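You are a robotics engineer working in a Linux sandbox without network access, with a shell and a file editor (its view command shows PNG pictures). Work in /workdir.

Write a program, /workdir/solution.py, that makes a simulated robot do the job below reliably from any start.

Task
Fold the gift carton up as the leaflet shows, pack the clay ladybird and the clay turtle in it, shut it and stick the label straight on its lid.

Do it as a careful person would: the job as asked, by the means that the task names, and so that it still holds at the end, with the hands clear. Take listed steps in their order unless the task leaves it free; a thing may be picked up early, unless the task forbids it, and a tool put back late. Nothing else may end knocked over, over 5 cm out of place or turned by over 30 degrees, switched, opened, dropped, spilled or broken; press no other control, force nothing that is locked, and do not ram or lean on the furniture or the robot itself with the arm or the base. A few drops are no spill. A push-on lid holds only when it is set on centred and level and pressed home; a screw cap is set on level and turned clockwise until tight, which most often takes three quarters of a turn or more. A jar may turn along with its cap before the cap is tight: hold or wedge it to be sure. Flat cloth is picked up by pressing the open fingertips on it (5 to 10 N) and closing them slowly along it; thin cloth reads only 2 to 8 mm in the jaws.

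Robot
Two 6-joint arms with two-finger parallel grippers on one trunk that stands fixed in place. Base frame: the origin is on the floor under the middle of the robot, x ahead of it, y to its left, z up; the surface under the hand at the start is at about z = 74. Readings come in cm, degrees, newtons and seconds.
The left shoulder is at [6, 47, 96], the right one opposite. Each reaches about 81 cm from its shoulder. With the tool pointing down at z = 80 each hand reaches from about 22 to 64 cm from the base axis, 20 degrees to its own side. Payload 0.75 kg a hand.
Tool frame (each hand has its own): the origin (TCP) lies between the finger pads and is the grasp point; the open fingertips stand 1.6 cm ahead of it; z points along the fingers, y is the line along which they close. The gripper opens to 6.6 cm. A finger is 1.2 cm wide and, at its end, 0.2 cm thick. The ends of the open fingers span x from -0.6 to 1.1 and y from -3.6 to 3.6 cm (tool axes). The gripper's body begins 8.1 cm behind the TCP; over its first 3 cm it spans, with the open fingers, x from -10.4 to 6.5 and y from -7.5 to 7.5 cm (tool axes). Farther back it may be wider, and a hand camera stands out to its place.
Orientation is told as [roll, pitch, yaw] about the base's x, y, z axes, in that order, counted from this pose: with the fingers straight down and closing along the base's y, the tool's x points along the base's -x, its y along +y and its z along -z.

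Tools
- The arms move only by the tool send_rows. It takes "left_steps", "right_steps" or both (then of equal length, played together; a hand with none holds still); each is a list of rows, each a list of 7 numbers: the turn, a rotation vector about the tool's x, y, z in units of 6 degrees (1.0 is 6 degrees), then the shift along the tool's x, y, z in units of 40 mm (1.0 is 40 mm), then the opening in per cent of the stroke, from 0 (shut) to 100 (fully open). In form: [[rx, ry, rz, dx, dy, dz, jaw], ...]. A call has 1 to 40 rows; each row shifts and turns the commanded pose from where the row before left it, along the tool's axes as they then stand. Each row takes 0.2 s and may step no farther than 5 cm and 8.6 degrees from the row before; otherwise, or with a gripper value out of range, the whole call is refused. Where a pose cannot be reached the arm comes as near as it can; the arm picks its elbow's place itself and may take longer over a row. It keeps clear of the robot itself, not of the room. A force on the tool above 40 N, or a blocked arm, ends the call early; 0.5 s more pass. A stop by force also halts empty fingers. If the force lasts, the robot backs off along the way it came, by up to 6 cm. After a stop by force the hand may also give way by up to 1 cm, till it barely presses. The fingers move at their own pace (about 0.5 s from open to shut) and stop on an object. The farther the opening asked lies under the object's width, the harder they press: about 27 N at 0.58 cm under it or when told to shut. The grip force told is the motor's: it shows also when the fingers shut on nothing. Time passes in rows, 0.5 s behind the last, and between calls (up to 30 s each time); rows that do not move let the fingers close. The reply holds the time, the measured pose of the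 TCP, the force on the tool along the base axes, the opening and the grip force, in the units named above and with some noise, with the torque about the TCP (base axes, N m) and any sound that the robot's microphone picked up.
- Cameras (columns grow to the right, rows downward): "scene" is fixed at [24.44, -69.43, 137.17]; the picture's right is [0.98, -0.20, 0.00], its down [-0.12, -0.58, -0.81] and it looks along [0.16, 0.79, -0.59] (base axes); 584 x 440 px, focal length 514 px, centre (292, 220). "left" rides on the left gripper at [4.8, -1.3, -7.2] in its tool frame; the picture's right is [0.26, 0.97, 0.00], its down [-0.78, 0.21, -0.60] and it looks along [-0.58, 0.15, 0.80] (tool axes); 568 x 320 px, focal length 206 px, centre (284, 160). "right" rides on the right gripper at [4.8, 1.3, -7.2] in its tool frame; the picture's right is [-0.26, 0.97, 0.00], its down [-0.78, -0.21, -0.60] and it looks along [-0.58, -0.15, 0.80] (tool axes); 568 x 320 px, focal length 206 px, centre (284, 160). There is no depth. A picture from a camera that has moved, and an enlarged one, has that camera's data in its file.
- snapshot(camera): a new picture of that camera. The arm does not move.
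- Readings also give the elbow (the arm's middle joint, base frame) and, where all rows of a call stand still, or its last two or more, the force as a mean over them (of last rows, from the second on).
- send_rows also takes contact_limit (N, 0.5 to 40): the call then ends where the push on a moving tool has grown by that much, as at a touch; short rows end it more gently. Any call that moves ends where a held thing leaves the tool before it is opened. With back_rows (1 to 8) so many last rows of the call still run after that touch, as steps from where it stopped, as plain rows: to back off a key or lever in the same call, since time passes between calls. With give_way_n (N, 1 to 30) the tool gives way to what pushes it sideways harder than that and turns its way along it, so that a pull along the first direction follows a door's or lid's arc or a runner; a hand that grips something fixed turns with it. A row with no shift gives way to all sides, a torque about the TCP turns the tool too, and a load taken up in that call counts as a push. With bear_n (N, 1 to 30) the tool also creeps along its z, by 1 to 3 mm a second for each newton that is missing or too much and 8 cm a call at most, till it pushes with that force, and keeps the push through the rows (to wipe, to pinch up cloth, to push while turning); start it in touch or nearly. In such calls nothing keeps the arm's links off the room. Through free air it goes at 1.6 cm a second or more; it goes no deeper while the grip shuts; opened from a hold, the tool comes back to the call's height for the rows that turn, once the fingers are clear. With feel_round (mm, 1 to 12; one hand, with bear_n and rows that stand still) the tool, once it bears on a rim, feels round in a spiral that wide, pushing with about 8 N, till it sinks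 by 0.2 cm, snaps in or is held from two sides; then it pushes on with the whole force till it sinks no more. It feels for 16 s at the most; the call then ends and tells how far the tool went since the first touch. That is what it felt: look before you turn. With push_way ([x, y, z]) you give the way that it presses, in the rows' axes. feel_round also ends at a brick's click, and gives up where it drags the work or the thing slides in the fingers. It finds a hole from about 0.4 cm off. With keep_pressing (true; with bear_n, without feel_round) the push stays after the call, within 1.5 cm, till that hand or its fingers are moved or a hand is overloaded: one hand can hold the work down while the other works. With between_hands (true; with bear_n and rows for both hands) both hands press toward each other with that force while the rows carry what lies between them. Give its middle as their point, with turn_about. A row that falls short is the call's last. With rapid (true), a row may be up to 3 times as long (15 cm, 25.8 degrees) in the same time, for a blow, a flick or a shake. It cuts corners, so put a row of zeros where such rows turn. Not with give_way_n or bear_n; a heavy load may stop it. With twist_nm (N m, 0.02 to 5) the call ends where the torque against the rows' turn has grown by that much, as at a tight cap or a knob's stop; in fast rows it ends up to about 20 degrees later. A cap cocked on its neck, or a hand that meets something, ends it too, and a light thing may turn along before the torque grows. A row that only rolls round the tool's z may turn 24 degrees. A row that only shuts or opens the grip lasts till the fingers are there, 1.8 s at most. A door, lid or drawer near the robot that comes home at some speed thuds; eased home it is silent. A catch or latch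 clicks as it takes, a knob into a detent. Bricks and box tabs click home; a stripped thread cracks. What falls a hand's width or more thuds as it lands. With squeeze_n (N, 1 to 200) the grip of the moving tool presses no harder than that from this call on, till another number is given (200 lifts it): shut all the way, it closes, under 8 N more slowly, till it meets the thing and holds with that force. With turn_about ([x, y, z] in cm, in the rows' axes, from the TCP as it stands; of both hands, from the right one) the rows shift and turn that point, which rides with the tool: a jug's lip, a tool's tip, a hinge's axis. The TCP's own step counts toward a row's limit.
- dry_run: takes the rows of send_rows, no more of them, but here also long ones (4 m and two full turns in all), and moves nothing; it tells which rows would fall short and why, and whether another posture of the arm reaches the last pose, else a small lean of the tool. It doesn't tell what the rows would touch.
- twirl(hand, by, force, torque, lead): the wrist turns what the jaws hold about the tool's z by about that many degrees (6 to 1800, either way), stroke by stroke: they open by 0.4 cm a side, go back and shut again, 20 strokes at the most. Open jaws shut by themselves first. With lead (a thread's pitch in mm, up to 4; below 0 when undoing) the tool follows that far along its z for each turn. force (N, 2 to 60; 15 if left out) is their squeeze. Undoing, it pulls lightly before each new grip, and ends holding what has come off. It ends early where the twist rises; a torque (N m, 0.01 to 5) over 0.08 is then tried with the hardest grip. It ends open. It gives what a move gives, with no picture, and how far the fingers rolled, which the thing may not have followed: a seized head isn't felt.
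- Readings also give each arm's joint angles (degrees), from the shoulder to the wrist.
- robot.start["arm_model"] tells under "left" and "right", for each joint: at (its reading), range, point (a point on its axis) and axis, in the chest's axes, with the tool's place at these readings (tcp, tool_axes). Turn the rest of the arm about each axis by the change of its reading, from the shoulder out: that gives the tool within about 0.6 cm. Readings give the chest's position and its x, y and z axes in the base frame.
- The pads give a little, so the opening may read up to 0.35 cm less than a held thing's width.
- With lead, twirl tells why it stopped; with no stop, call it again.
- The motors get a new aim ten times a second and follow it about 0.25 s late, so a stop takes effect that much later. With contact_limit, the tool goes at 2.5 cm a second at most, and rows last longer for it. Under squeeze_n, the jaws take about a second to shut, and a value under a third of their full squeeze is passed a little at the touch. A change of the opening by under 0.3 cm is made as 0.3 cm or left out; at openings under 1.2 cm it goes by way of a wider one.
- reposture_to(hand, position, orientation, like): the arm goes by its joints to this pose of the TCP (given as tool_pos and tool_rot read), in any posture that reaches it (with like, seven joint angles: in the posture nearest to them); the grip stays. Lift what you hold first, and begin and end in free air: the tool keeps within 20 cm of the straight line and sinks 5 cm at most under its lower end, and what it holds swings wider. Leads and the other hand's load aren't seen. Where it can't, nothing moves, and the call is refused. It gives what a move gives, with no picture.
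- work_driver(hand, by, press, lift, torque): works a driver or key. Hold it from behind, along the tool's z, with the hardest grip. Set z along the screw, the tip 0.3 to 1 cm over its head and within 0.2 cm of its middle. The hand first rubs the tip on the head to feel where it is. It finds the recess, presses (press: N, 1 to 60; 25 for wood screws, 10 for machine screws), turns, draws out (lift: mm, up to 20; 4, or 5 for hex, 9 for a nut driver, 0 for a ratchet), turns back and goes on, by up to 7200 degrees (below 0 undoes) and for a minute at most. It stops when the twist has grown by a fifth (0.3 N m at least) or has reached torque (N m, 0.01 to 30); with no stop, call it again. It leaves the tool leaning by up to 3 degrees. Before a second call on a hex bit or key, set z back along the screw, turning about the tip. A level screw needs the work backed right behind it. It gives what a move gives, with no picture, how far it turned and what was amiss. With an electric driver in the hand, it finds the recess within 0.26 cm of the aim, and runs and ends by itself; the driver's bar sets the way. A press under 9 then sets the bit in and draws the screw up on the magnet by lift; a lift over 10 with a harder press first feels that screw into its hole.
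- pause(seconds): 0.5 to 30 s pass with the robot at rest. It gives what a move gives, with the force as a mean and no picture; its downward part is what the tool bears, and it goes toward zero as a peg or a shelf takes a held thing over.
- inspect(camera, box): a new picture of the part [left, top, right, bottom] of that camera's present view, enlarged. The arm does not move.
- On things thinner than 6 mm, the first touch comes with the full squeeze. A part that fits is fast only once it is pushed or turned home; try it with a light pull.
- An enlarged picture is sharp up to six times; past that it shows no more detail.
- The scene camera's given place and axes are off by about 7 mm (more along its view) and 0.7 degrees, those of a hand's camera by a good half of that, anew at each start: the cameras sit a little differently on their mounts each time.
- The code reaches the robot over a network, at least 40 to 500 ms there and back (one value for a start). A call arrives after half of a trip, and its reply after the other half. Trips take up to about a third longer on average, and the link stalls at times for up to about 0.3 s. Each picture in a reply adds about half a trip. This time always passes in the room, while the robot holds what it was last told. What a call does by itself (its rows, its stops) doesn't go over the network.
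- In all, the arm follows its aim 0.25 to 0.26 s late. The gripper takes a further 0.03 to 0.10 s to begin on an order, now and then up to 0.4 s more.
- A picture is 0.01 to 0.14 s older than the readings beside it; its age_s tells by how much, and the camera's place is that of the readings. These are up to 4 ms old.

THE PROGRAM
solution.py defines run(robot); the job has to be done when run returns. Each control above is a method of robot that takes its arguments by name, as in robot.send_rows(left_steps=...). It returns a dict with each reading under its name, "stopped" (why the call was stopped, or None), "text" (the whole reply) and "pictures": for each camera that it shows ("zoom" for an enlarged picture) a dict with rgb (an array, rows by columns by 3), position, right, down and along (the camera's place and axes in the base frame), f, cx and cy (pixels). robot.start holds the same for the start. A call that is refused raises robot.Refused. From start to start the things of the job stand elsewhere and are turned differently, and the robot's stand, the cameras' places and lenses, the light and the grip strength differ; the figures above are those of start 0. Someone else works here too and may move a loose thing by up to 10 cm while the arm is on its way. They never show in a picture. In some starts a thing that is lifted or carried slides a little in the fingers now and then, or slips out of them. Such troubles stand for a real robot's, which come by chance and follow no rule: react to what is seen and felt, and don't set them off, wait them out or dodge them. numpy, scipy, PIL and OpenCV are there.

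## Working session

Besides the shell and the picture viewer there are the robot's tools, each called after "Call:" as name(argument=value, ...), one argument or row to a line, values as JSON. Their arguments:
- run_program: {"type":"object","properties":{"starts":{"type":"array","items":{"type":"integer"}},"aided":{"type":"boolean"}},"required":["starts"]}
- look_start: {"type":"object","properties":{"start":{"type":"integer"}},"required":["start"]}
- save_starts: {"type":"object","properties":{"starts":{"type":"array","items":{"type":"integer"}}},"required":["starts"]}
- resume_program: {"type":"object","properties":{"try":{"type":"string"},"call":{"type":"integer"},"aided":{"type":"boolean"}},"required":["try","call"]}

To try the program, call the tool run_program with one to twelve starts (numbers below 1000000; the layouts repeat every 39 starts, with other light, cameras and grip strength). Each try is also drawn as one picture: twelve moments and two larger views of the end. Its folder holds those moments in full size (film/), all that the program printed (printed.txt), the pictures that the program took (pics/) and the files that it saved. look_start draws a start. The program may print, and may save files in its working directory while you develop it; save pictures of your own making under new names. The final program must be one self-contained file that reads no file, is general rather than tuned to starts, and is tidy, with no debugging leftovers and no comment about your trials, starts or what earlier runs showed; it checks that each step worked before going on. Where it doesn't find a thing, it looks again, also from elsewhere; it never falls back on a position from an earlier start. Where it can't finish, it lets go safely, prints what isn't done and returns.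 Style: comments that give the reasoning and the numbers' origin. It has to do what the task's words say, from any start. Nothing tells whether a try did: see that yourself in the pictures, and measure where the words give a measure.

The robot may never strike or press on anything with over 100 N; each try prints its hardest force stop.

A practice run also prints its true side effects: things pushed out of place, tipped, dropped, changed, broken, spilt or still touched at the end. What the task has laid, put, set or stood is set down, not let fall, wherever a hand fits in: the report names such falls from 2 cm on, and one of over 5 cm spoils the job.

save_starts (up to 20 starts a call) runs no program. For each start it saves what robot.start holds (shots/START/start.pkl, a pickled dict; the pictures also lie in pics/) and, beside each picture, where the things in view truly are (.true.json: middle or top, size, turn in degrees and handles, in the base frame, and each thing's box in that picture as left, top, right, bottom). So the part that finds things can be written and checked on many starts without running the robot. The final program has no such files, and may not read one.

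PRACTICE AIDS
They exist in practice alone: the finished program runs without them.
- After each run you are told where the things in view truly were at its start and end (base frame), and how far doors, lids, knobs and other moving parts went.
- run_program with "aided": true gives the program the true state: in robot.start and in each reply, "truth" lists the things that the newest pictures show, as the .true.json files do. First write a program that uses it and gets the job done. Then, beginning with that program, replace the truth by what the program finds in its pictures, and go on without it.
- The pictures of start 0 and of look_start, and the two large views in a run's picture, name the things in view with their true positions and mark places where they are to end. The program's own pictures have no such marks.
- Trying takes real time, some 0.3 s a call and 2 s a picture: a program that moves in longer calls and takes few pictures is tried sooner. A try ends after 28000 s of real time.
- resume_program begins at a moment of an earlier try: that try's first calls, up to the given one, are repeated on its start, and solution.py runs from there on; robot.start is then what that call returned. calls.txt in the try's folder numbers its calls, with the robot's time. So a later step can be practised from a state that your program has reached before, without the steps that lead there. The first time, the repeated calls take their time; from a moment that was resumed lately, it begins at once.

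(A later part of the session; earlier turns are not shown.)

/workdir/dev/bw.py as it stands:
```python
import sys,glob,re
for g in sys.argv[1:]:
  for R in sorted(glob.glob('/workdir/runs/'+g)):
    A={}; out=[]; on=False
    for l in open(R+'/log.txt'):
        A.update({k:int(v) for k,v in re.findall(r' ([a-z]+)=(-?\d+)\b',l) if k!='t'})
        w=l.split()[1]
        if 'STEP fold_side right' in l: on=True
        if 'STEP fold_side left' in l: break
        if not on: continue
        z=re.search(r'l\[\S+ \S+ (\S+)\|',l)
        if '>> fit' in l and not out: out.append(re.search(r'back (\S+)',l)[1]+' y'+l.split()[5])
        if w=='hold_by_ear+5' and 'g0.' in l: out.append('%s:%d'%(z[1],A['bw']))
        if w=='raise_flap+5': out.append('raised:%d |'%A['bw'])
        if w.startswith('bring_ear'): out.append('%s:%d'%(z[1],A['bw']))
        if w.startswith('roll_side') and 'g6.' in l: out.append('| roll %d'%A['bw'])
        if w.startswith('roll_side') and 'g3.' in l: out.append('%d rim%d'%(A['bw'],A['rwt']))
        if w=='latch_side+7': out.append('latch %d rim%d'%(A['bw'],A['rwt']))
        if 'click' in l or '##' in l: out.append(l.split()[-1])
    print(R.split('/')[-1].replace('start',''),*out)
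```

Call:
run_program(
  starts=[98,52,4,27,57,30,72,58,63],
  aided=true,
)

```text
start 98: the program ran to its end; ended at 492 s after 166 calls; force stops 0; side effects: none; picture: runs/078_start98/film.png
truly, at the start (base frame, cm): gift carton middle [34.0, 13.0, 74.7], turned -90.0 degrees; clay ladybird middle [51.7, 43.1, 75.5], turned 138.0 degrees; gift carton inside top [34.4, 13.0, 74.9], turned -90.0 degrees; clay turtle middle [37.5, 51.5, 75.5], turned 102.0 degrees; label middle [44.5, -19.0, 82.1], turned -90.0 degrees; gift carton right front ear middle [26.3, 2.9, 74.7], turned to -0.0 degrees (shut 90.0, open 0.0); gift carton right outer wall middle [34.0, 1.7, 74.7], turned to 0.0 degrees (shut 90.0, open 0.0); gift carton right wall top middle [34.0, -1.6, 74.7], turned to -0.0 degrees (shut 90.0, open 0.0); gift carton right inner wall middle [34.0, -4.8, 74.7], turned to -0.0 degrees (shut 90.0, open 0.0); gift carton front wall middle [26.2, 13.0, 74.7], turned to 0.0 degrees (shut 90.0, open 0.0); gift carton right back ear middle [41.7, 2.9, 74.7], turned to 0.0 degrees (shut 90.0, open 0.0); gift carton back wall middle [41.9, 13.0, 74.7], turned to -0.0 degrees (shut 90.0, open 0.0); blue craft board middle [41.5, 13.0, 74.3], turned -90.0 degrees; gift carton left inner wall middle [34.0, 30.8, 74.7], turned to -0.0 degrees (shut 90.0, open 0.0); gift carton right lid wing middle [49.5, 3.7, 74.7], turned to 0.0 degrees (shut 90.0, open 0.0); gift carton left front ear middle [26.3, 23.1, 74.7], turned to -0.0 degrees (shut 90.0, open 0.0)
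truly, at the end (base frame, cm): gift carton middle [36.0, 13.9, 74.7], turned -93.0 degrees; clay ladybird middle [51.6, 43.1, 75.5], turned 138.0 degrees; gift carton inside top [36.4, 13.9, 74.9], turned -93.0 degrees; clay turtle middle [37.4, 51.5, 75.5], turned 102.0 degrees; label middle [44.5, -19.0, 82.1], turned -90.0 degrees; gift carton right lid wing middle [40.7, 4.3, 85.4], turned to 1.3 degrees (shut 90.0, open 0.0); gift carton left lid wing middle [41.8, 22.9, 85.4], turned to 1.4 degrees (shut 90.0, open 0.0); gift carton tuck flap middle [41.6, 13.6, 92.7], turned to -0.0 degrees (shut 90.0, open 0.0); gift carton right wall top middle [35.6, 5.9, 80.7], turned to 86.7 degrees (shut 90.0, open 0.0); gift carton right outer wall middle [35.5, 5.5, 77.7], turned to 89.5 degrees (shut 90.0, open 0.0); gift carton lid middle [41.3, 13.6, 85.4], turned to -0.5 degrees (shut 90.0, open 0.0); gift carton right inner wall middle [35.6, 6.3, 77.8], turned to 92.6 degrees (shut 90.0, open 0.0); gift carton right back ear middle [38.4, 5.7, 77.6], turned to 89.4 degrees (shut 90.0, open 0.0); gift carton left back ear middle [39.3, 21.6, 77.6], turned to 92.0 degrees (shut 90.0, open 0.0); gift carton left inner wall middle [37.0, 31.6, 74.9], turned to 0.1 degrees (shut 90.0, open 0.0); gift carton left front ear middle [33.6, 21.6, 77.6], turned to 101.5 degrees (shut 90.0, open 0.0)
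truly, parts that move: gift carton right front ear turns from 90 (shut) to 0 (open) degrees: -0 at the start, -1.2 to 172 on the way, 89.4 at the end; gift carton right outer wall turns from 90 (shut) to 0 (open) degrees: 0 at the start, -4.4 to 91.1 on the way, 89.5 at the end; gift carton right wall top turns from 90 (shut) to 0 (open) degrees: -0 at the start, -0 to 91.8 on the way, 86.7 at the end; gift carton right inner wall turns from 90 (shut) to 0 (open) degrees: -0 at the start, -0 to 110 on the way, 92.6 at the end; gift carton front wall turns from 90 (shut) to 0 (open) degrees: 0 at the start, 0 to 139.9 on the way, 88.4 at the end; gift carton right back ear turns from 90 (shut) to 0 (open) degrees: 0 at the start, -1.7 to 172 on the way, 89.4 at the end; gift carton back wall turns from 90 (shut) to 0 (open) degrees: -0 at the start, -0 to 136.5 on the way, 88 at the end; gift carton left inner wall turns from 90 (shut) to 0 (open) degrees: -0 at the start, -0 to 0.1 on the way, 0.1 at the end
Stopped: debug stop. Not done: fold the left side wall, pack the ladybird, pack the turtle, bend the tuck flap and the left wing, bend the right wing, shut the lid, stick the label on, see that the label is straight.

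start 52: the program ran to its end; ended at 469 s after 178 calls; force stops 0; side effects: none; picture: runs/078_start52/film.png
truly, at the start (base frame, cm): gift carton middle [33.8, 13.2, 74.7], turned -91.0 degrees; clay ladybird middle [52.2, 50.5, 75.5], turned 93.0 degrees; gift carton inside top [34.2, 13.2, 74.9], turned -91.0 degrees; clay turtle middle [31.9, 43.8, 75.5], turned -57.0 degrees; label middle [44.1, -18.9, 82.1], turned -91.0 degrees; gift carton right wall top middle [33.7, -1.3, 74.7], turned to -0.0 degrees (shut 90.0, open 0.0); gift carton right outer wall middle [33.7, 1.9, 74.7], turned to 0.0 degrees (shut 90.0, open 0.0); gift carton right inner wall middle [33.7, -4.5, 74.7], turned to -0.0 degrees (shut 90.0, open 0.0); gift carton right back ear middle [41.4, 3.1, 74.7], turned to 0.0 degrees (shut 90.0, open 0.0); gift carton right front ear middle [26.0, 3.2, 74.7], turned to -0.0 degrees (shut 90.0, open 0.0); gift carton left inner wall middle [34.0, 31.0, 74.7], turned to -0.0 degrees (shut 90.0, open 0.0); gift carton left wall top middle [34.0, 27.8, 74.7], turned to -0.0 degrees (shut 90.0, open 0.0); gift carton right lid wing middle [49.3, 3.8, 74.7], turned to 0.0 degrees (shut 90.0, open 0.0); gift carton back wall middle [41.7, 13.2, 74.7], turned to -0.0 degrees (shut 90.0, open 0.0); blue craft board middle [41.3, 13.2, 74.3], turned -91.0 degrees; gift carton left outer wall middle [34.0, 24.5, 74.7], turned to 0.0 degrees (shut 90.0, open 0.0)
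truly, at the end (base frame, cm): gift carton middle [35.4, 14.0, 74.8], turned -92.0 degrees; clay ladybird middle [52.2, 50.5, 75.5], turned 93.0 degrees; gift carton inside top [35.8, 14.0, 74.9], turned -92.0 degrees; clay turtle middle [55.6, 35.4, 75.5], turned -57.0 degrees; label middle [44.1, -18.9, 82.1], turned -91.0 degrees; gift carton right lid wing middle [40.3, 4.4, 85.4], turned to 1.4 degrees (shut 90.0, open 0.0); gift carton left lid wing middle [41.0, 23.1, 85.4], turned to 1.3 degrees (shut 90.0, open 0.0); gift carton tuck flap middle [41.0, 13.8, 92.7], turned to -0.0 degrees (shut 90.0, open 0.0); gift carton right wall top middle [35.1, 6.0, 80.6], turned to 94.9 degrees (shut 90.0, open 0.0); gift carton right outer wall middle [35.0, 5.6, 77.7], turned to 89.5 degrees (shut 90.0, open 0.0); gift carton lid middle [40.7, 13.8, 85.4], turned to -0.3 degrees (shut 90.0, open 0.0); gift carton right back ear middle [37.9, 5.9, 77.6], turned to 89.4 degrees (shut 90.0, open 0.0); gift carton right inner wall middle [35.1, 6.3, 77.7], turned to 84.4 degrees (shut 90.0, open 0.0); gift carton left back ear middle [38.6, 21.8, 77.6], turned to 90.2 degrees (shut 90.0, open 0.0); gift carton left inner wall middle [36.1, 31.7, 74.9], turned to -0.0 degrees (shut 90.0, open 0.0); gift carton right front ear middle [32.2, 6.1, 77.6], turned to 89.4 degrees (shut 90.0, open 0.0)
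truly, parts that move: gift carton right wall top turns from 90 (shut) to 0 (open) degrees: -0 at the start, -0 to 94.9 on the way, 94.9 at the end; gift carton right outer wall turns from 90 (shut) to 0 (open) degrees: 0 at the start, -4.9 to 90.8 on the way, 89.5 at the end; gift carton right inner wall turns from 90 (shut) to 0 (open) degrees: -0 at the start, -0 to 110 on the way, 84.4 at the end; gift carton right back ear turns from 90 (shut) to 0 (open) degrees: 0 at the start, 0 to 172 on the way, 89.4 at the end; gift carton right front ear turns from 90 (shut) to 0 (open) degrees: -0 at the start, -1.3 to 172 on the way, 89.4 at the end; gift carton left inner wall turns from 90 (shut) to 0 (open) degrees: -0 at the start, -0 to -0 on the way, -0 at the end; gift carton left wall top turns from 90 (shut) to 0 (open) degrees: -0 at the start, -0 to -0 on the way, 0 at the end; gift carton right lid wing turns from 90 (shut) to 0 (open) degrees: 0 at the start, -3.4 to 1.4 on the way, 1.4 at the end
Stopped: debug stop. Not done: fold the left side wall, pack the ladybird, pack the turtle, bend the tuck flap and the left wing, bend the right wing, shut the lid, stick the label on, see that the label is straight.

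start 4: the program ran to its end; ended at 498 s after 182 calls; force stops 0; side effects: none; picture: runs/078_start4/film.png
truly, at the start (base frame, cm): gift carton middle [33.6, 15.4, 74.7], turned -91.0 degrees; clay ladybird middle [46.3, 38.0, 75.5], turned 106.0 degrees; gift carton inside top [34.0, 15.3, 74.9], turned -91.0 degrees; clay turtle middle [39.0, 53.6, 75.5], turned -89.0 degrees; label middle [43.8, -16.8, 82.1], turned -91.0 degrees; gift carton right wall top middle [33.4, 0.8, 74.7], turned to -0.0 degrees (shut 90.0, open 0.0); gift carton right outer wall middle [33.5, 4.1, 74.7], turned to 0.0 degrees (shut 90.0, open 0.0); gift carton right inner wall middle [33.4, -2.4, 74.7], turned to -0.0 degrees (shut 90.0, open 0.0); gift carton right back ear middle [41.2, 5.1, 74.7], turned to 0.0 degrees (shut 90.0, open 0.0); gift carton right front ear middle [25.8, 5.3, 74.7], turned to -0.0 degrees (shut 90.0, open 0.0); gift carton right lid wing middle [49.0, 5.8, 74.7], turned to 0.0 degrees (shut 90.0, open 0.0); gift carton back wall middle [41.5, 15.3, 74.7], turned to -0.0 degrees (shut 90.0, open 0.0); blue craft board middle [41.1, 15.3, 74.3], turned -91.0 degrees; gift carton front wall middle [25.8, 15.4, 74.7], turned to 0.0 degrees (shut 90.0, open 0.0); gift carton lid middle [49.1, 15.2, 74.7], turned to -0.0 degrees (shut 90.0, open 0.0); label feeder middle [48.4, -16.8, 78.3], turned -91.0 degrees
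truly, at the end (base frame, cm): gift carton middle [34.9, 14.4, 74.7], turned -94.0 degrees; clay ladybird middle [50.4, 42.6, 75.5], turned 107.0 degrees; gift carton inside top [35.3, 14.4, 74.9], turned -94.0 degrees; clay turtle middle [39.0, 53.6, 75.5], turned -89.0 degrees; label middle [43.7, -17.1, 82.1], turned -89.0 degrees; gift carton right lid wing middle [39.5, 4.7, 85.4], turned to 0.9 degrees (shut 90.0, open 0.0); gift carton left lid wing middle [40.8, 23.3, 85.4], turned to 1.4 degrees (shut 90.0, open 0.0); gift carton tuck flap middle [40.5, 14.0, 92.7], turned to -0.0 degrees (shut 90.0, open 0.0); gift carton right wall top middle [34.4, 6.4, 80.6], turned to 94.5 degrees (shut 90.0, open 0.0); gift carton right outer wall middle [34.4, 6.0, 77.7], turned to 89.5 degrees (shut 90.0, open 0.0); gift carton lid middle [40.2, 14.0, 85.4], turned to -0.2 degrees (shut 90.0, open 0.0); gift carton right back ear middle [37.2, 6.2, 77.6], turned to 89.4 degrees (shut 90.0, open 0.0); gift carton right inner wall middle [34.4, 6.8, 77.7], turned to 84.7 degrees (shut 90.0, open 0.0); gift carton right front ear middle [31.5, 6.6, 77.6], turned to 89.4 degrees (shut 90.0, open 0.0); gift carton left back ear middle [38.3, 22.2, 77.6], turned to 89.5 degrees (shut 90.0, open 0.0); gift carton left inner wall middle [36.2, 32.1, 74.9], turned to 0.0 degrees (shut 90.0, open 0.0)
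truly, parts that move: gift carton right wall top turns from 90 (shut) to 0 (open) degrees: -0 at the start, -0 to 94.6 on the way, 94.5 at the end; gift carton right outer wall turns from 90 (shut) to 0 (open) degrees: 0 at the start, -5.2 to 89.9 on the way, 89.5 at the end; gift carton right inner wall turns from 90 (shut) to 0 (open) degrees: -0 at the start, -0 to 110.1 on the way, 84.7 at the end; gift carton right back ear turns from 90 (shut) to 0 (open) degrees: 0 at the start, -1.9 to 172 on the way, 89.4 at the end; gift carton right front ear turns from 90 (shut) to 0 (open) degrees: -0 at the start, -1.2 to 172 on the way, 89.4 at the end; gift carton right lid wing turns from 90 (shut) to 0 (open) degrees: 0 at the start, -1.8 to 1 on the way, 0.9 at the end; gift carton back wall turns from 90 (shut) to 0 (open) degrees: -0 at the start, -0 to 136.6 on the way, 87.9 at the end; gift carton front wall turns from 90 (shut) to 0 (open) degrees: 0 at the start, 0 to 139.6 on the way, 88.4 at the end
Stopped: debug stop. Not done: fold the left side wall, pack the ladybird, pack the turtle, bend the tuck flap and the left wing, bend the right wing, shut the lid, stick the label on, see that the label is straight.

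start 27: the program ran to its end; ended at 503 s after 206 calls; force stops 1, the hardest at 40 N; side effects: none; picture: runs/078_start27/film.png
truly, at the start (base frame, cm): gift carton middle [29.0, 13.0, 74.7], turned -90.0 degrees; clay ladybird middle [48.0, 34.4, 75.5], turned -73.0 degrees; gift carton inside top [29.4, 13.0, 74.9], turned -90.0 degrees; clay turtle middle [33.6, 38.1, 75.5], turned -106.0 degrees; label middle [39.5, -19.0, 82.1], turned -90.0 degrees; gift carton right back ear middle [36.7, 2.9, 74.7], turned to 0.0 degrees (shut 90.0, open 0.0); gift carton right wall top middle [29.0, -1.6, 74.7], turned to -0.0 degrees (shut 90.0, open 0.0); gift carton right inner wall middle [29.0, -4.8, 74.7], turned to -0.0 degrees (shut 90.0, open 0.0); gift carton right outer wall middle [29.0, 1.7, 74.7], turned to 0.0 degrees (shut 90.0, open 0.0); gift carton right lid wing middle [44.5, 3.7, 74.7], turned to 0.0 degrees (shut 90.0, open 0.0); gift carton back wall middle [36.9, 13.0, 74.7], turned to -0.0 degrees (shut 90.0, open 0.0); gift carton right front ear middle [21.3, 2.9, 74.7], turned to -0.0 degrees (shut 90.0, open 0.0); blue craft board middle [36.5, 13.0, 74.3], turned -90.0 degrees; label feeder middle [44.1, -19.0, 78.3], turned -90.0 degrees; gift carton lid middle [44.5, 13.0, 74.7], turned to -0.0 degrees (shut 90.0, open 0.0); gift carton front wall middle [21.2, 13.0, 74.7], turned to 0.0 degrees (shut 90.0, open 0.0)
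truly, at the end (base frame, cm): gift carton middle [35.0, 13.9, 74.7], turned -94.0 degrees; clay ladybird middle [50.7, 41.4, 75.5], turned -73.0 degrees; gift carton inside top [35.4, 13.9, 74.9], turned -94.0 degrees; clay turtle middle [40.4, 49.5, 75.5], turned -104.0 degrees; label middle [39.5, -19.0, 82.1], turned -90.0 degrees; gift carton right lid wing middle [39.7, 4.3, 85.4], turned to 1.2 degrees (shut 90.0, open 0.0); gift carton left lid wing middle [40.8, 22.9, 85.4], turned to 1.4 degrees (shut 90.0, open 0.0); gift carton tuck flap middle [40.6, 13.6, 92.7], turned to -0.0 degrees (shut 90.0, open 0.0); gift carton right wall top middle [34.5, 5.9, 80.7], turned to 85.2 degrees (shut 90.0, open 0.0); gift carton lid middle [40.3, 13.6, 85.4], turned to -0.5 degrees (shut 90.0, open 0.0); gift carton right outer wall middle [34.5, 5.6, 77.7], turned to 89.5 degrees (shut 90.0, open 0.0); gift carton right inner wall middle [34.5, 6.3, 77.8], turned to 94.0 degrees (shut 90.0, open 0.0); gift carton left back ear middle [38.4, 21.6, 77.6], turned to 92.4 degrees (shut 90.0, open 0.0); gift carton left front ear middle [32.6, 21.7, 77.6], turned to 100.6 degrees (shut 90.0, open 0.0); gift carton left inner wall middle [36.1, 31.6, 74.9], turned to -0.0 degrees (shut 90.0, open 0.0); gift carton right front ear middle [31.7, 6.1, 77.6], turned to 89.4 degrees (shut 90.0, open 0.0)
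truly, parts that move: gift carton right back ear turns from 90 (shut) to 0 (open) degrees: 0 at the start, -0.9 to 172 on the way, 89.4 at the end; gift carton right wall top turns from 90 (shut) to 0 (open) degrees: -0 at the start, -0 to 92 on the way, 85.2 at the end; gift carton right inner wall turns from 90 (shut) to 0 (open) degrees: -0 at the start, -0 to 109.6 on the way, 94 at the end; gift carton right outer wall turns from 90 (shut) to 0 (open) degrees: 0 at the start, -4.9 to 91.2 on the way, 89.5 at the end; gift carton right lid wing turns from 90 (shut) to 0 (open) degrees: 0 at the start, -1.6 to 1.3 on the way, 1.2 at the end; gift carton back wall turns from 90 (shut) to 0 (open) degrees: -0 at the start, -0 to 135.9 on the way, 87.8 at the end; gift carton right front ear turns from 90 (shut) to 0 (open) degrees: -0 at the start, -1.3 to 172 on the way, 89.4 at the end; gift carton lid turns from 90 (shut) to 0 (open) degrees: -0 at the start, -4.8 to 0.8 on the way, -0.5 at the end
Stopped: debug stop. Not done: fold the left side wall, pack the ladybird, pack the turtle, bend the tuck flap and the left wing, bend the right wing, shut the lid, stick the label on, see that the label is straight.

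start 57: the program ran to its end; ended at 566 s after 215 calls; force stops 3, the hardest at 45 N; side effects: none; picture: runs/078_start57/film.png
truly, at the start (base frame, cm): gift carton middle [38.9, -0.4, 74.7], turned -90.0 degrees; clay ladybird middle [48.5, 20.2, 75.5], turned 30.0 degrees; gift carton inside top [39.3, -0.4, 74.9], turned -90.0 degrees; clay turtle middle [52.1, 38.0, 75.5], turned 23.0 degrees; label middle [49.6, -32.4, 82.1], turned -90.0 degrees; gift carton left inner wall middle [38.9, 17.4, 74.7], turned to -0.0 degrees (shut 90.0, open 0.0); gift carton left wall top middle [38.9, 14.2, 74.7], turned to -0.0 degrees (shut 90.0, open 0.0); gift carton left outer wall middle [38.9, 10.9, 74.7], turned to 0.0 degrees (shut 90.0, open 0.0); gift carton left back ear middle [46.6, 9.7, 74.7], turned to 0.0 degrees (shut 90.0, open 0.0); gift carton left front ear middle [31.2, 9.7, 74.7], turned to -0.0 degrees (shut 90.0, open 0.0); gift carton left lid wing middle [54.4, 9.0, 74.7], turned to 0.0 degrees (shut 90.0, open 0.0); gift carton right front ear middle [31.3, -10.6, 74.7], turned to -0.0 degrees (shut 90.0, open 0.0); gift carton front wall middle [31.1, -0.4, 74.7], turned to 0.0 degrees (shut 90.0, open 0.0); gift carton right outer wall middle [39.0, -11.7, 74.7], turned to 0.0 degrees (shut 90.0, open 0.0); gift carton right wall top middle [39.0, -15.0, 74.7], turned to -0.0 degrees (shut 90.0, open 0.0); gift carton back wall middle [46.8, -0.4, 74.7], turned to -0.0 degrees (shut 90.0, open 0.0)
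truly, at the end (base frame, cm): gift carton middle [36.6, -4.7, 74.8], turned -113.0 degrees; clay ladybird middle [48.5, 20.2, 75.5], turned 30.0 degrees; gift carton inside top [36.9, -4.9, 74.9], turned -113.0 degrees; clay turtle middle [52.0, 38.0, 75.5], turned 23.0 degrees; label middle [49.6, -32.4, 82.1], turned -90.0 degrees; gift carton tuck flap middle [32.2, -2.8, 87.8], turned to -1.4 degrees (shut 90.0, open 0.0); gift carton right lid wing middle [34.1, -13.8, 83.8], turned to -11.5 degrees (shut 90.0, open 0.0); gift carton lid middle [37.5, -5.2, 83.5], turned to 53.2 degrees (shut 90.0, open 0.0); gift carton left lid wing middle [41.5, 3.2, 83.9], turned to -16.5 degrees (shut 90.0, open 0.0); gift carton right wall top middle [33.4, -12.1, 80.6], turned to 94.9 degrees (shut 90.0, open 0.0); gift carton right inner wall middle [33.5, -11.8, 77.7], turned to 85.4 degrees (shut 90.0, open 0.0); gift carton right outer wall middle [33.2, -12.4, 77.7], turned to 89.6 degrees (shut 90.0, open 0.0); gift carton front wall middle [32.1, -2.8, 77.7], turned to 91.0 degrees (shut 90.0, open 0.0); gift carton back wall middle [41.0, -6.7, 77.7], turned to 90.5 degrees (shut 90.0, open 0.0); gift carton left front ear middle [37.1, 3.3, 77.5], turned to 99.9 degrees (shut 90.0, open 0.0); gift carton left back ear middle [42.4, 1.7, 77.5], turned to 83.9 degrees (shut 90.0, open 0.0)
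truly, parts that move: gift carton left inner wall turns from 90 (shut) to 0 (open) degrees: -0 at the start, -0 to 0.4 on the way, 0.3 at the end; gift carton left wall top turns from 90 (shut) to 0 (open) degrees: -0 at the start, -0 to 0.3 on the way, 0.2 at the end; gift carton left outer wall turns from 90 (shut) to 0 (open) degrees: 0 at the start, -1.3 to 7.1 on the way, 0.4 at the end; gift carton left back ear turns from 90 (shut) to 0 (open) degrees: 0 at the start, -1.4 to 172 on the way, 83.9 at the end; gift carton left front ear turns from 90 (shut) to 0 (open) degrees: -0 at the start, -9 to 172 on the way, 99.9 at the end; gift carton left lid wing turns from 90 (shut) to 0 (open) degrees: 0 at the start, -30.8 to 1.4 on the way, -16.5 at the end; gift carton right front ear turns from 90 (shut) to 0 (open) degrees: -0 at the start, -1.3 to 172 on the way, 89.4 at the end; gift carton front wall turns from 90 (shut) to 0 (open) degrees: 0 at the start, 0 to 140.9 on the way, 91 at the end
Stopped: stopped in row 10 (right hand): the force on the tool passed its limit at 44 N (the readings are from after the stop); the commanded pose is now the measured one. Not done: fold the right side wall, fold the left side wall, pack the ladybird, pack the turtle, bend the tuck flap and the left wing, bend the right wing, shut the lid, stick the label on, see that the label is straight.

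start 30: the program ran to its end; ended at 436 s after 173 calls; force stops 0; side effects: none; picture: runs/078_start30/film.png
truly, at the start (base frame, cm): gift carton middle [29.0, -2.0, 74.7], turned -90.0 degrees; clay ladybird middle [48.5, 28.5, 75.5], turned 53.0 degrees; gift carton inside top [29.4, -2.0, 74.9], turned -90.0 degrees; clay turtle middle [49.9, 18.3, 75.5], turned 88.0 degrees; label middle [39.5, -34.0, 82.1], turned -90.0 degrees; gift carton right back ear middle [36.7, -12.1, 74.7], turned to 0.0 degrees (shut 90.0, open 0.0); gift carton right lid wing middle [44.5, -11.3, 74.7], turned to 0.0 degrees (shut 90.0, open 0.0); gift carton right outer wall middle [29.0, -13.3, 74.7], turned to 0.0 degrees (shut 90.0, open 0.0); gift carton right wall top middle [29.0, -16.6, 74.7], turned to -0.0 degrees (shut 90.0, open 0.0); gift carton right inner wall middle [29.0, -19.8, 74.7], turned to -0.0 degrees (shut 90.0, open 0.0); gift carton back wall middle [36.9, -2.0, 74.7], turned to -0.0 degrees (shut 90.0, open 0.0); blue craft board middle [36.5, -2.0, 74.3], turned -90.0 degrees; gift carton lid middle [44.5, -2.0, 74.7], turned to -0.0 degrees (shut 90.0, open 0.0); label feeder middle [44.1, -34.0, 78.3], turned -90.0 degrees; gift carton tuck flap middle [51.9, -2.0, 74.7], turned to -0.0 degrees (shut 90.0, open 0.0); gift carton right front ear middle [21.3, -12.1, 74.7], turned to -0.0 degrees (shut 90.0, open 0.0)
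truly, at the end (base frame, cm): gift carton middle [36.1, 0.6, 74.7], turned -91.0 degrees; clay ladybird middle [48.5, 28.6, 75.5], turned 53.0 degrees; gift carton inside top [36.5, 0.6, 74.9], turned -91.0 degrees; clay turtle middle [49.9, 18.3, 75.5], turned 88.0 degrees; label middle [39.5, -34.0, 82.1], turned -90.0 degrees; gift carton left lid wing middle [41.5, 9.9, 85.4], turned to 1.1 degrees (shut 90.0, open 0.0); gift carton right lid wing middle [41.3, -8.8, 85.4], turned to 1.1 degrees (shut 90.0, open 0.0); gift carton tuck flap middle [41.8, 0.5, 92.7], turned to 0.0 degrees (shut 90.0, open 0.0); gift carton right wall top middle [36.0, -7.4, 80.7], turned to 83.3 degrees (shut 90.0, open 0.0); gift carton right outer wall middle [36.0, -7.8, 77.7], turned to 89.5 degrees (shut 90.0, open 0.0); gift carton lid middle [41.4, 0.5, 85.4], turned to -1.0 degrees (shut 90.0, open 0.0); gift carton right inner wall middle [36.0, -7.1, 77.9], turned to 96.0 degrees (shut 90.0, open 0.0); gift carton left back ear middle [39.0, 8.6, 77.6], turned to 88.9 degrees (shut 90.0, open 0.0); gift carton right front ear middle [33.2, -7.4, 77.6], turned to 89.4 degrees (shut 90.0, open 0.0); gift carton right back ear middle [38.9, -7.5, 77.6], turned to 89.4 degrees (shut 90.0, open 0.0); gift carton left inner wall middle [36.3, 18.4, 74.9], turned to 0.2 degrees (shut 90.0, open 0.0)
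truly, parts that move: gift carton right back ear turns from 90 (shut) to 0 (open) degrees: 0 at the start, -2.8 to 172 on the way, 89.4 at the end; gift carton right lid wing turns from 90 (shut) to 0 (open) degrees: 0 at the start, -3.5 to 1.5 on the way, 1.1 at the end; gift carton right outer wall turns from 90 (shut) to 0 (open) degrees: 0 at the start, -5.4 to 89.9 on the way, 89.5 at the end; gift carton right wall top turns from 90 (shut) to 0 (open) degrees: -0 at the start, -0 to 93.9 on the way, 83.3 at the end; gift carton right inner wall turns from 90 (shut) to 0 (open) degrees: -0 at the start, -0 to 109.3 on the way, 96 at the end; gift carton back wall turns from 90 (shut) to 0 (open) degrees: -0 at the start, -0 to 136.7 on the way, 87.8 at the end; gift carton lid turns from 90 (shut) to 0 (open) degrees: -0 at the start, -4.4 to 0.2 on the way, -1 at the end; gift carton tuck flap turns from 90 (shut) to 0 (open) degrees: -0 at the start, -0 to -0 on the way, 0 at the end
Stopped: debug stop. Not done: fold the left side wall, pack the ladybird, pack the turtle, bend the tuck flap and the left wing, bend the right wing, shut the lid, stick the label on, see that the label is straight.

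start 72: the program ran to its end; ended at 498 s after 171 calls; force stops 0; side effects: none; picture: runs/078_start72/film.png
truly, at the start (base frame, cm): gift carton middle [33.6, 0.0, 74.7], turned -90.0 degrees; clay ladybird middle [50.2, 32.3, 75.5], turned -21.0 degrees; gift carton inside top [34.0, 0.0, 74.9], turned -90.0 degrees; clay turtle middle [51.0, 16.4, 75.5], turned -72.0 degrees; label middle [44.2, -32.0, 82.1], turned -90.0 degrees; gift carton left wall top middle [33.6, 14.6, 74.7], turned to -0.0 degrees (shut 90.0, open 0.0); gift carton left inner wall middle [33.6, 17.8, 74.7], turned to -0.0 degrees (shut 90.0, open 0.0); gift carton left back ear middle [41.3, 10.1, 74.7], turned to 0.0 degrees (shut 90.0, open 0.0); gift carton left outer wall middle [33.6, 11.3, 74.7], turned to 0.0 degrees (shut 90.0, open 0.0); gift carton left lid wing middle [49.1, 9.3, 74.7], turned to 0.0 degrees (shut 90.0, open 0.0); gift carton left front ear middle [25.9, 10.1, 74.7], turned to -0.0 degrees (shut 90.0, open 0.0); gift carton right outer wall middle [33.6, -11.3, 74.7], turned to 0.0 degrees (shut 90.0, open 0.0); gift carton right wall top middle [33.6, -14.6, 74.7], turned to -0.0 degrees (shut 90.0, open 0.0); gift carton right inner wall middle [33.6, -17.8, 74.7], turned to -0.0 degrees (shut 90.0, open 0.0); gift carton right front ear middle [25.9, -10.2, 74.7], turned to -0.0 degrees (shut 90.0, open 0.0); gift carton back wall middle [41.5, 0.0, 74.7], turned to -0.0 degrees (shut 90.0, open 0.0)
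truly, at the end (base frame, cm): gift carton middle [35.4, 1.6, 74.7], turned -91.0 degrees; clay ladybird middle [50.2, 32.3, 75.5], turned -21.0 degrees; gift carton inside top [35.8, 1.6, 74.9], turned -91.0 degrees; clay turtle middle [51.0, 16.4, 75.5], turned -72.0 degrees; label middle [44.2, -32.0, 82.1], turned -90.0 degrees; gift carton left lid wing middle [40.8, 10.9, 85.4], turned to 1.1 degrees (shut 90.0, open 0.0); gift carton right lid wing middle [40.6, -7.8, 85.4], turned to 0.9 degrees (shut 90.0, open 0.0); gift carton tuck flap middle [41.1, 1.6, 92.7], turned to -0.0 degrees (shut 90.0, open 0.0); gift carton right wall top middle [35.3, -6.4, 80.7], turned to 81.6 degrees (shut 90.0, open 0.0); gift carton lid middle [40.7, 1.6, 85.4], turned to -0.8 degrees (shut 90.0, open 0.0); gift carton right outer wall middle [35.3, -6.7, 77.7], turned to 89.6 degrees (shut 90.0, open 0.0); gift carton right inner wall middle [35.3, -6.0, 77.9], turned to 97.6 degrees (shut 90.0, open 0.0); gift carton left back ear middle [38.3, 9.6, 77.6], turned to 90.4 degrees (shut 90.0, open 0.0); gift carton right back ear middle [38.2, -6.4, 77.6], turned to 89.4 degrees (shut 90.0, open 0.0); gift carton right front ear middle [32.4, -6.3, 77.6], turned to 89.4 degrees (shut 90.0, open 0.0); gift carton left inner wall middle [35.6, 19.4, 74.8], turned to -0.0 degrees (shut 90.0, open 0.0)
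truly, parts that move: gift carton left wall top turns from 90 (shut) to 0 (open) degrees: -0 at the start, -0 to -0 on the way, 0 at the end; gift carton left inner wall turns from 90 (shut) to 0 (open) degrees: -0 at the start, -0 to -0 on the way, -0 at the end; gift carton left back ear turns from 90 (shut) to 0 (open) degrees: 0 at the start, -1.4 to 172 on the way, 90.4 at the end; gift carton left outer wall turns from 90 (shut) to 0 (open) degrees: 0 at the start, -1.3 to 2.3 on the way, 0.5 at the end; gift carton left lid wing turns from 90 (shut) to 0 (open) degrees: 0 at the start, -3.4 to 1.1 on the way, 1.1 at the end; gift carton left front ear turns from 90 (shut) to 0 (open) degrees: -0 at the start, -7.1 to 172 on the way, 101.5 at the end; gift carton right outer wall turns from 90 (shut) to 0 (open) degrees: 0 at the start, -4.5 to 89.9 on the way, 89.6 at the end; gift carton right wall top turns from 90 (shut) to 0 (open) degrees: -0 at the start, -0 to 91.8 on the way, 81.6 at the end
Stopped: debug stop. Not done: fold the left side wall, pack the ladybird, pack the turtle, bend the tuck flap and the left wing, bend the right wing, shut the lid, stick the label on, see that the label is straight.

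start 58: the program ran to its end; ended at 463 s after 185 calls; force stops 0; side effects: none; picture: runs/078_start58/film.png
truly, at the start (base frame, cm): gift carton middle [28.0, -4.2, 74.7], turned -90.0 degrees; clay ladybird middle [37.4, 23.8, 75.5], turned -30.0 degrees; gift carton inside top [28.4, -4.2, 74.9], turned -90.0 degrees; clay turtle middle [31.9, 34.8, 75.5], turned -32.0 degrees; label middle [38.6, -36.1, 82.1], turned -90.0 degrees; gift carton left inner wall middle [28.0, 13.6, 74.7], turned to -0.0 degrees (shut 90.0, open 0.0); gift carton left wall top middle [28.0, 10.4, 74.7], turned to -0.0 degrees (shut 90.0, open 0.0); gift carton left back ear middle [35.7, 6.0, 74.7], turned to 0.0 degrees (shut 90.0, open 0.0); gift carton left outer wall middle [28.0, 7.1, 74.7], turned to 0.0 degrees (shut 90.0, open 0.0); gift carton left lid wing middle [43.5, 5.2, 74.7], turned to 0.0 degrees (shut 90.0, open 0.0); gift carton left front ear middle [20.3, 6.0, 74.7], turned to -0.0 degrees (shut 90.0, open 0.0); gift carton back wall middle [35.9, -4.1, 74.7], turned to -0.0 degrees (shut 90.0, open 0.0); blue craft board middle [35.5, -4.1, 74.3], turned -90.0 degrees; gift carton lid middle [43.6, -4.1, 74.7], turned to -0.0 degrees (shut 90.0, open 0.0); gift carton right outer wall middle [28.0, -15.5, 74.7], turned to 0.0 degrees (shut 90.0, open 0.0); gift carton right front ear middle [20.3, -14.3, 74.7], turned to -0.0 degrees (shut 90.0, open 0.0)
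truly, at the end (base frame, cm): gift carton middle [35.4, 0.2, 74.7], turned -90.0 degrees; clay ladybird middle [40.9, 35.9, 75.5], turned 2.0 degrees; gift carton inside top [35.8, 0.2, 74.9], turned -90.0 degrees; clay turtle middle [31.9, 34.8, 75.5], turned -32.0 degrees; label middle [38.6, -36.1, 82.1], turned -90.0 degrees; gift carton left lid wing middle [40.7, 9.5, 85.4], turned to 1.3 degrees (shut 90.0, open 0.0); gift carton right lid wing middle [40.8, -9.1, 85.4], turned to -1.2 degrees (shut 90.0, open 0.0); gift carton tuck flap middle [41.1, 0.2, 92.7], turned to -0.0 degrees (shut 90.0, open 0.0); gift carton right wall top middle [35.4, -7.8, 80.6], turned to 92.4 degrees (shut 90.0, open 0.0); gift carton right outer wall middle [35.4, -8.2, 77.7], turned to 89.5 degrees (shut 90.0, open 0.0); gift carton lid middle [40.7, 0.2, 85.4], turned to -0.9 degrees (shut 90.0, open 0.0); gift carton right inner wall middle [35.4, -7.4, 77.8], turned to 86.9 degrees (shut 90.0, open 0.0); gift carton left back ear middle [38.3, 8.2, 77.6], turned to 89.6 degrees (shut 90.0, open 0.0); gift carton right front ear middle [32.6, -7.8, 77.6], turned to 89.4 degrees (shut 90.0, open 0.0); gift carton right back ear middle [38.3, -7.8, 77.6], turned to 89.4 degrees (shut 90.0, open 0.0); gift carton left inner wall middle [35.4, 18.0, 74.8], turned to 0.1 degrees (shut 90.0, open 0.0)
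truly, parts that move: gift carton left inner wall turns from 90 (shut) to 0 (open) degrees: -0 at the start, -0 to 0.1 on the way, 0.1 at the end; gift carton left wall top turns from 90 (shut) to 0 (open) degrees: -0 at the start, -0 to 0.1 on the way, 0.1 at the end; gift carton left back ear turns from 90 (shut) to 0 (open) degrees: 0 at the start, -1.4 to 172 on the way, 89.6 at the end; gift carton left outer wall turns from 90 (shut) to 0 (open) degrees: 0 at the start, -1.4 to 2.3 on the way, 0.5 at the end; gift carton left lid wing turns from 90 (shut) to 0 (open) degrees: 0 at the start, -6.1 to 1.5 on the way, 1.3 at the end; gift carton left front ear turns from 90 (shut) to 0 (open) degrees: -0 at the start, -8.8 to 172 on the way, 100.1 at the end; gift carton back wall turns from 90 (shut) to 0 (open) degrees: -0 at the start, -0 to 137.7 on the way, 87.8 at the end; gift carton lid turns from 90 (shut) to 0 (open) degrees: -0 at the start, -5.2 to 1 on the way, -0.9 at the end
Stopped: debug stop. Not done: fold the left side wall, pack the ladybird, pack the turtle, bend the tuck flap and the left wing, bend the right wing, shut the lid, stick the label on, see that the label is straight.

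start 63: the program ran to its end; ended at 462 s after 170 calls; force stops 0; side effects: none; picture: runs/078_start63/film.png
truly, at the start (base frame, cm): gift carton middle [29.0, 6.3, 74.7], turned -90.0 degrees; clay ladybird middle [32.4, 46.0, 75.5], turned 153.0 degrees; gift carton inside top [29.4, 6.2, 74.9], turned -90.0 degrees; clay turtle middle [41.7, 39.8, 75.5], turned 177.0 degrees; label middle [39.4, -25.8, 82.1], turned -90.0 degrees; gift carton right back ear middle [36.7, -3.9, 74.7], turned to 0.0 degrees (shut 90.0, open 0.0); gift carton right outer wall middle [29.0, -5.0, 74.7], turned to 0.0 degrees (shut 90.0, open 0.0); gift carton right wall top middle [29.0, -8.3, 74.7], turned to -0.0 degrees (shut 90.0, open 0.0); gift carton right lid wing middle [44.5, -3.2, 74.7], turned to 0.0 degrees (shut 90.0, open 0.0); gift carton back wall middle [36.9, 6.2, 74.7], turned to -0.0 degrees (shut 90.0, open 0.0); blue craft board middle [36.5, 6.2, 74.3], turned -90.0 degrees; gift carton right inner wall middle [29.0, -11.5, 74.7], turned to -0.0 degrees (shut 90.0, open 0.0); gift carton lid middle [44.6, 6.2, 74.7], turned to -0.0 degrees (shut 90.0, open 0.0); gift carton right front ear middle [21.3, -3.8, 74.7], turned to -0.0 degrees (shut 90.0, open 0.0); gift carton front wall middle [21.2, 6.3, 74.7], turned to 0.0 degrees (shut 90.0, open 0.0); gift carton tuck flap middle [51.9, 6.1, 74.7], turned to -0.0 degrees (shut 90.0, open 0.0)
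truly, at the end (base frame, cm): gift carton middle [35.0, 8.5, 74.7], turned -92.0 degrees; clay ladybird middle [32.4, 46.0, 75.5], turned 153.0 degrees; gift carton inside top [35.4, 8.5, 74.9], turned -92.0 degrees; clay turtle middle [41.7, 39.8, 75.5], turned 177.0 degrees; label middle [39.4, -25.8, 82.1], turned -90.0 degrees; gift carton right lid wing middle [40.0, -1.0, 85.4], turned to -1.4 degrees (shut 90.0, open 0.0); gift carton left lid wing middle [40.6, 17.6, 85.4], turned to 1.2 degrees (shut 90.0, open 0.0); gift carton tuck flap middle [40.7, 8.3, 92.7], turned to -0.0 degrees (shut 90.0, open 0.0); gift carton right wall top middle [34.7, 0.5, 80.7], turned to 80.5 degrees (shut 90.0, open 0.0); gift carton right outer wall middle [34.6, 0.2, 77.7], turned to 89.6 degrees (shut 90.0, open 0.0); gift carton lid middle [40.3, 8.3, 85.4], turned to -1.1 degrees (shut 90.0, open 0.0); gift carton right inner wall middle [34.7, 0.9, 77.9], turned to 98.7 degrees (shut 90.0, open 0.0); gift carton right back ear middle [37.5, 0.4, 77.6], turned to 89.4 degrees (shut 90.0, open 0.0); gift carton left back ear middle [38.1, 16.3, 77.6], turned to 92.9 degrees (shut 90.0, open 0.0); gift carton left front ear middle [32.4, 16.2, 77.6], turned to 101.0 degrees (shut 90.0, open 0.0); gift carton left inner wall middle [35.7, 26.3, 74.8], turned to -0.0 degrees (shut 90.0, open 0.0)
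truly, parts that move: gift carton right back ear turns from 90 (shut) to 0 (open) degrees: 0 at the start, -0.7 to 172 on the way, 89.4 at the end; gift carton right outer wall turns from 90 (shut) to 0 (open) degrees: 0 at the start, -5.1 to 90.8 on the way, 89.6 at the end; gift carton right wall top turns from 90 (shut) to 0 (open) degrees: -0 at the start, -0 to 94.2 on the way, 80.5 at the end; gift carton right lid wing turns from 90 (shut) to 0 (open) degrees: 0 at the start, -2.7 to 1.2 on the way, -1.4 at the end; gift carton back wall turns from 90 (shut) to 0 (open) degrees: -0 at the start, -0 to 135.7 on the way, 87.9 at the end; gift carton right inner wall turns from 90 (shut) to 0 (open) degrees: -0 at the start, -0 to 109.6 on the way, 98.7 at the end; gift carton lid turns from 90 (shut) to 0 (open) degrees: -0 at the start, -4.5 to 1.4 on the way, -1.1 at the end; gift carton right front ear turns from 90 (shut) to 0 (open) degrees: -0 at the start, -1.2 to 172 on the way, 89.4 at the end
Stopped: debug stop. Not done: fold the left side wall, pack the ladybird, pack the turtle, bend the tuck flap and the left wing, bend the right wing, shut the lid, stick the label on, see that the label is straight.
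```

```bash
cd /workdir; cp runs/073_start78/solution.py solution.py; python3 dev/bw.py '078*'
```

```text
078_27 80/78 y13.3 3.2:78 raised:84 | 2.9:84 | roll 84 84 rim92 latch 84 rim78 click
078_30 81/79 y0.4 3.3:79 raised:82 | 3.2:82 3.2:81 3.1:82 3.0:85 3.0:85 | roll 85 85 rim94 latch 85 rim75 click
078_4 82/79 y14.3 3.2:79 raised:83 | 2.9:84 2.9:86 | roll 86 86 rim92 latch 86 rim79 click
078_52 80/78 y13.8 3.3:78 raised:82 | 2.9:86 2.8:86 | roll 86 86 rim93 latch 87 rim76 click
078_57 80/78 y0.9 3.2:78 raised:82 | 3.1:82 2.9:85 2.9:85 | roll 85 85 rim93 latch 85 rim78 home 2.7:87 3.0:85 82 rim78 click latch 88 rim80 one one one one
078_58 81/79 y0.2 3.2:79 raised:82 | 3.1:82 3.1:83 3.0:85 3.0:85 | roll 85 85 rim94 latch 85 rim80 click
078_63 80/78 y7.4 3.3:79 raised:82 | 3.1:82 2.9:86 3.0:86 | roll 86 86 rim94 latch 86 rim78 click
078_72 80/78 y1.5 3.2:79 raised:82 | 3.1:82 3.0:82 2.9:85 2.9:85 | roll 85 85 rim92 latch 85 rim80 click
078_98 80/79 y13.9 3.3:79 raised:84 | 3.0:84 | roll 84 85 rim92 latch 85 rim76 click
```

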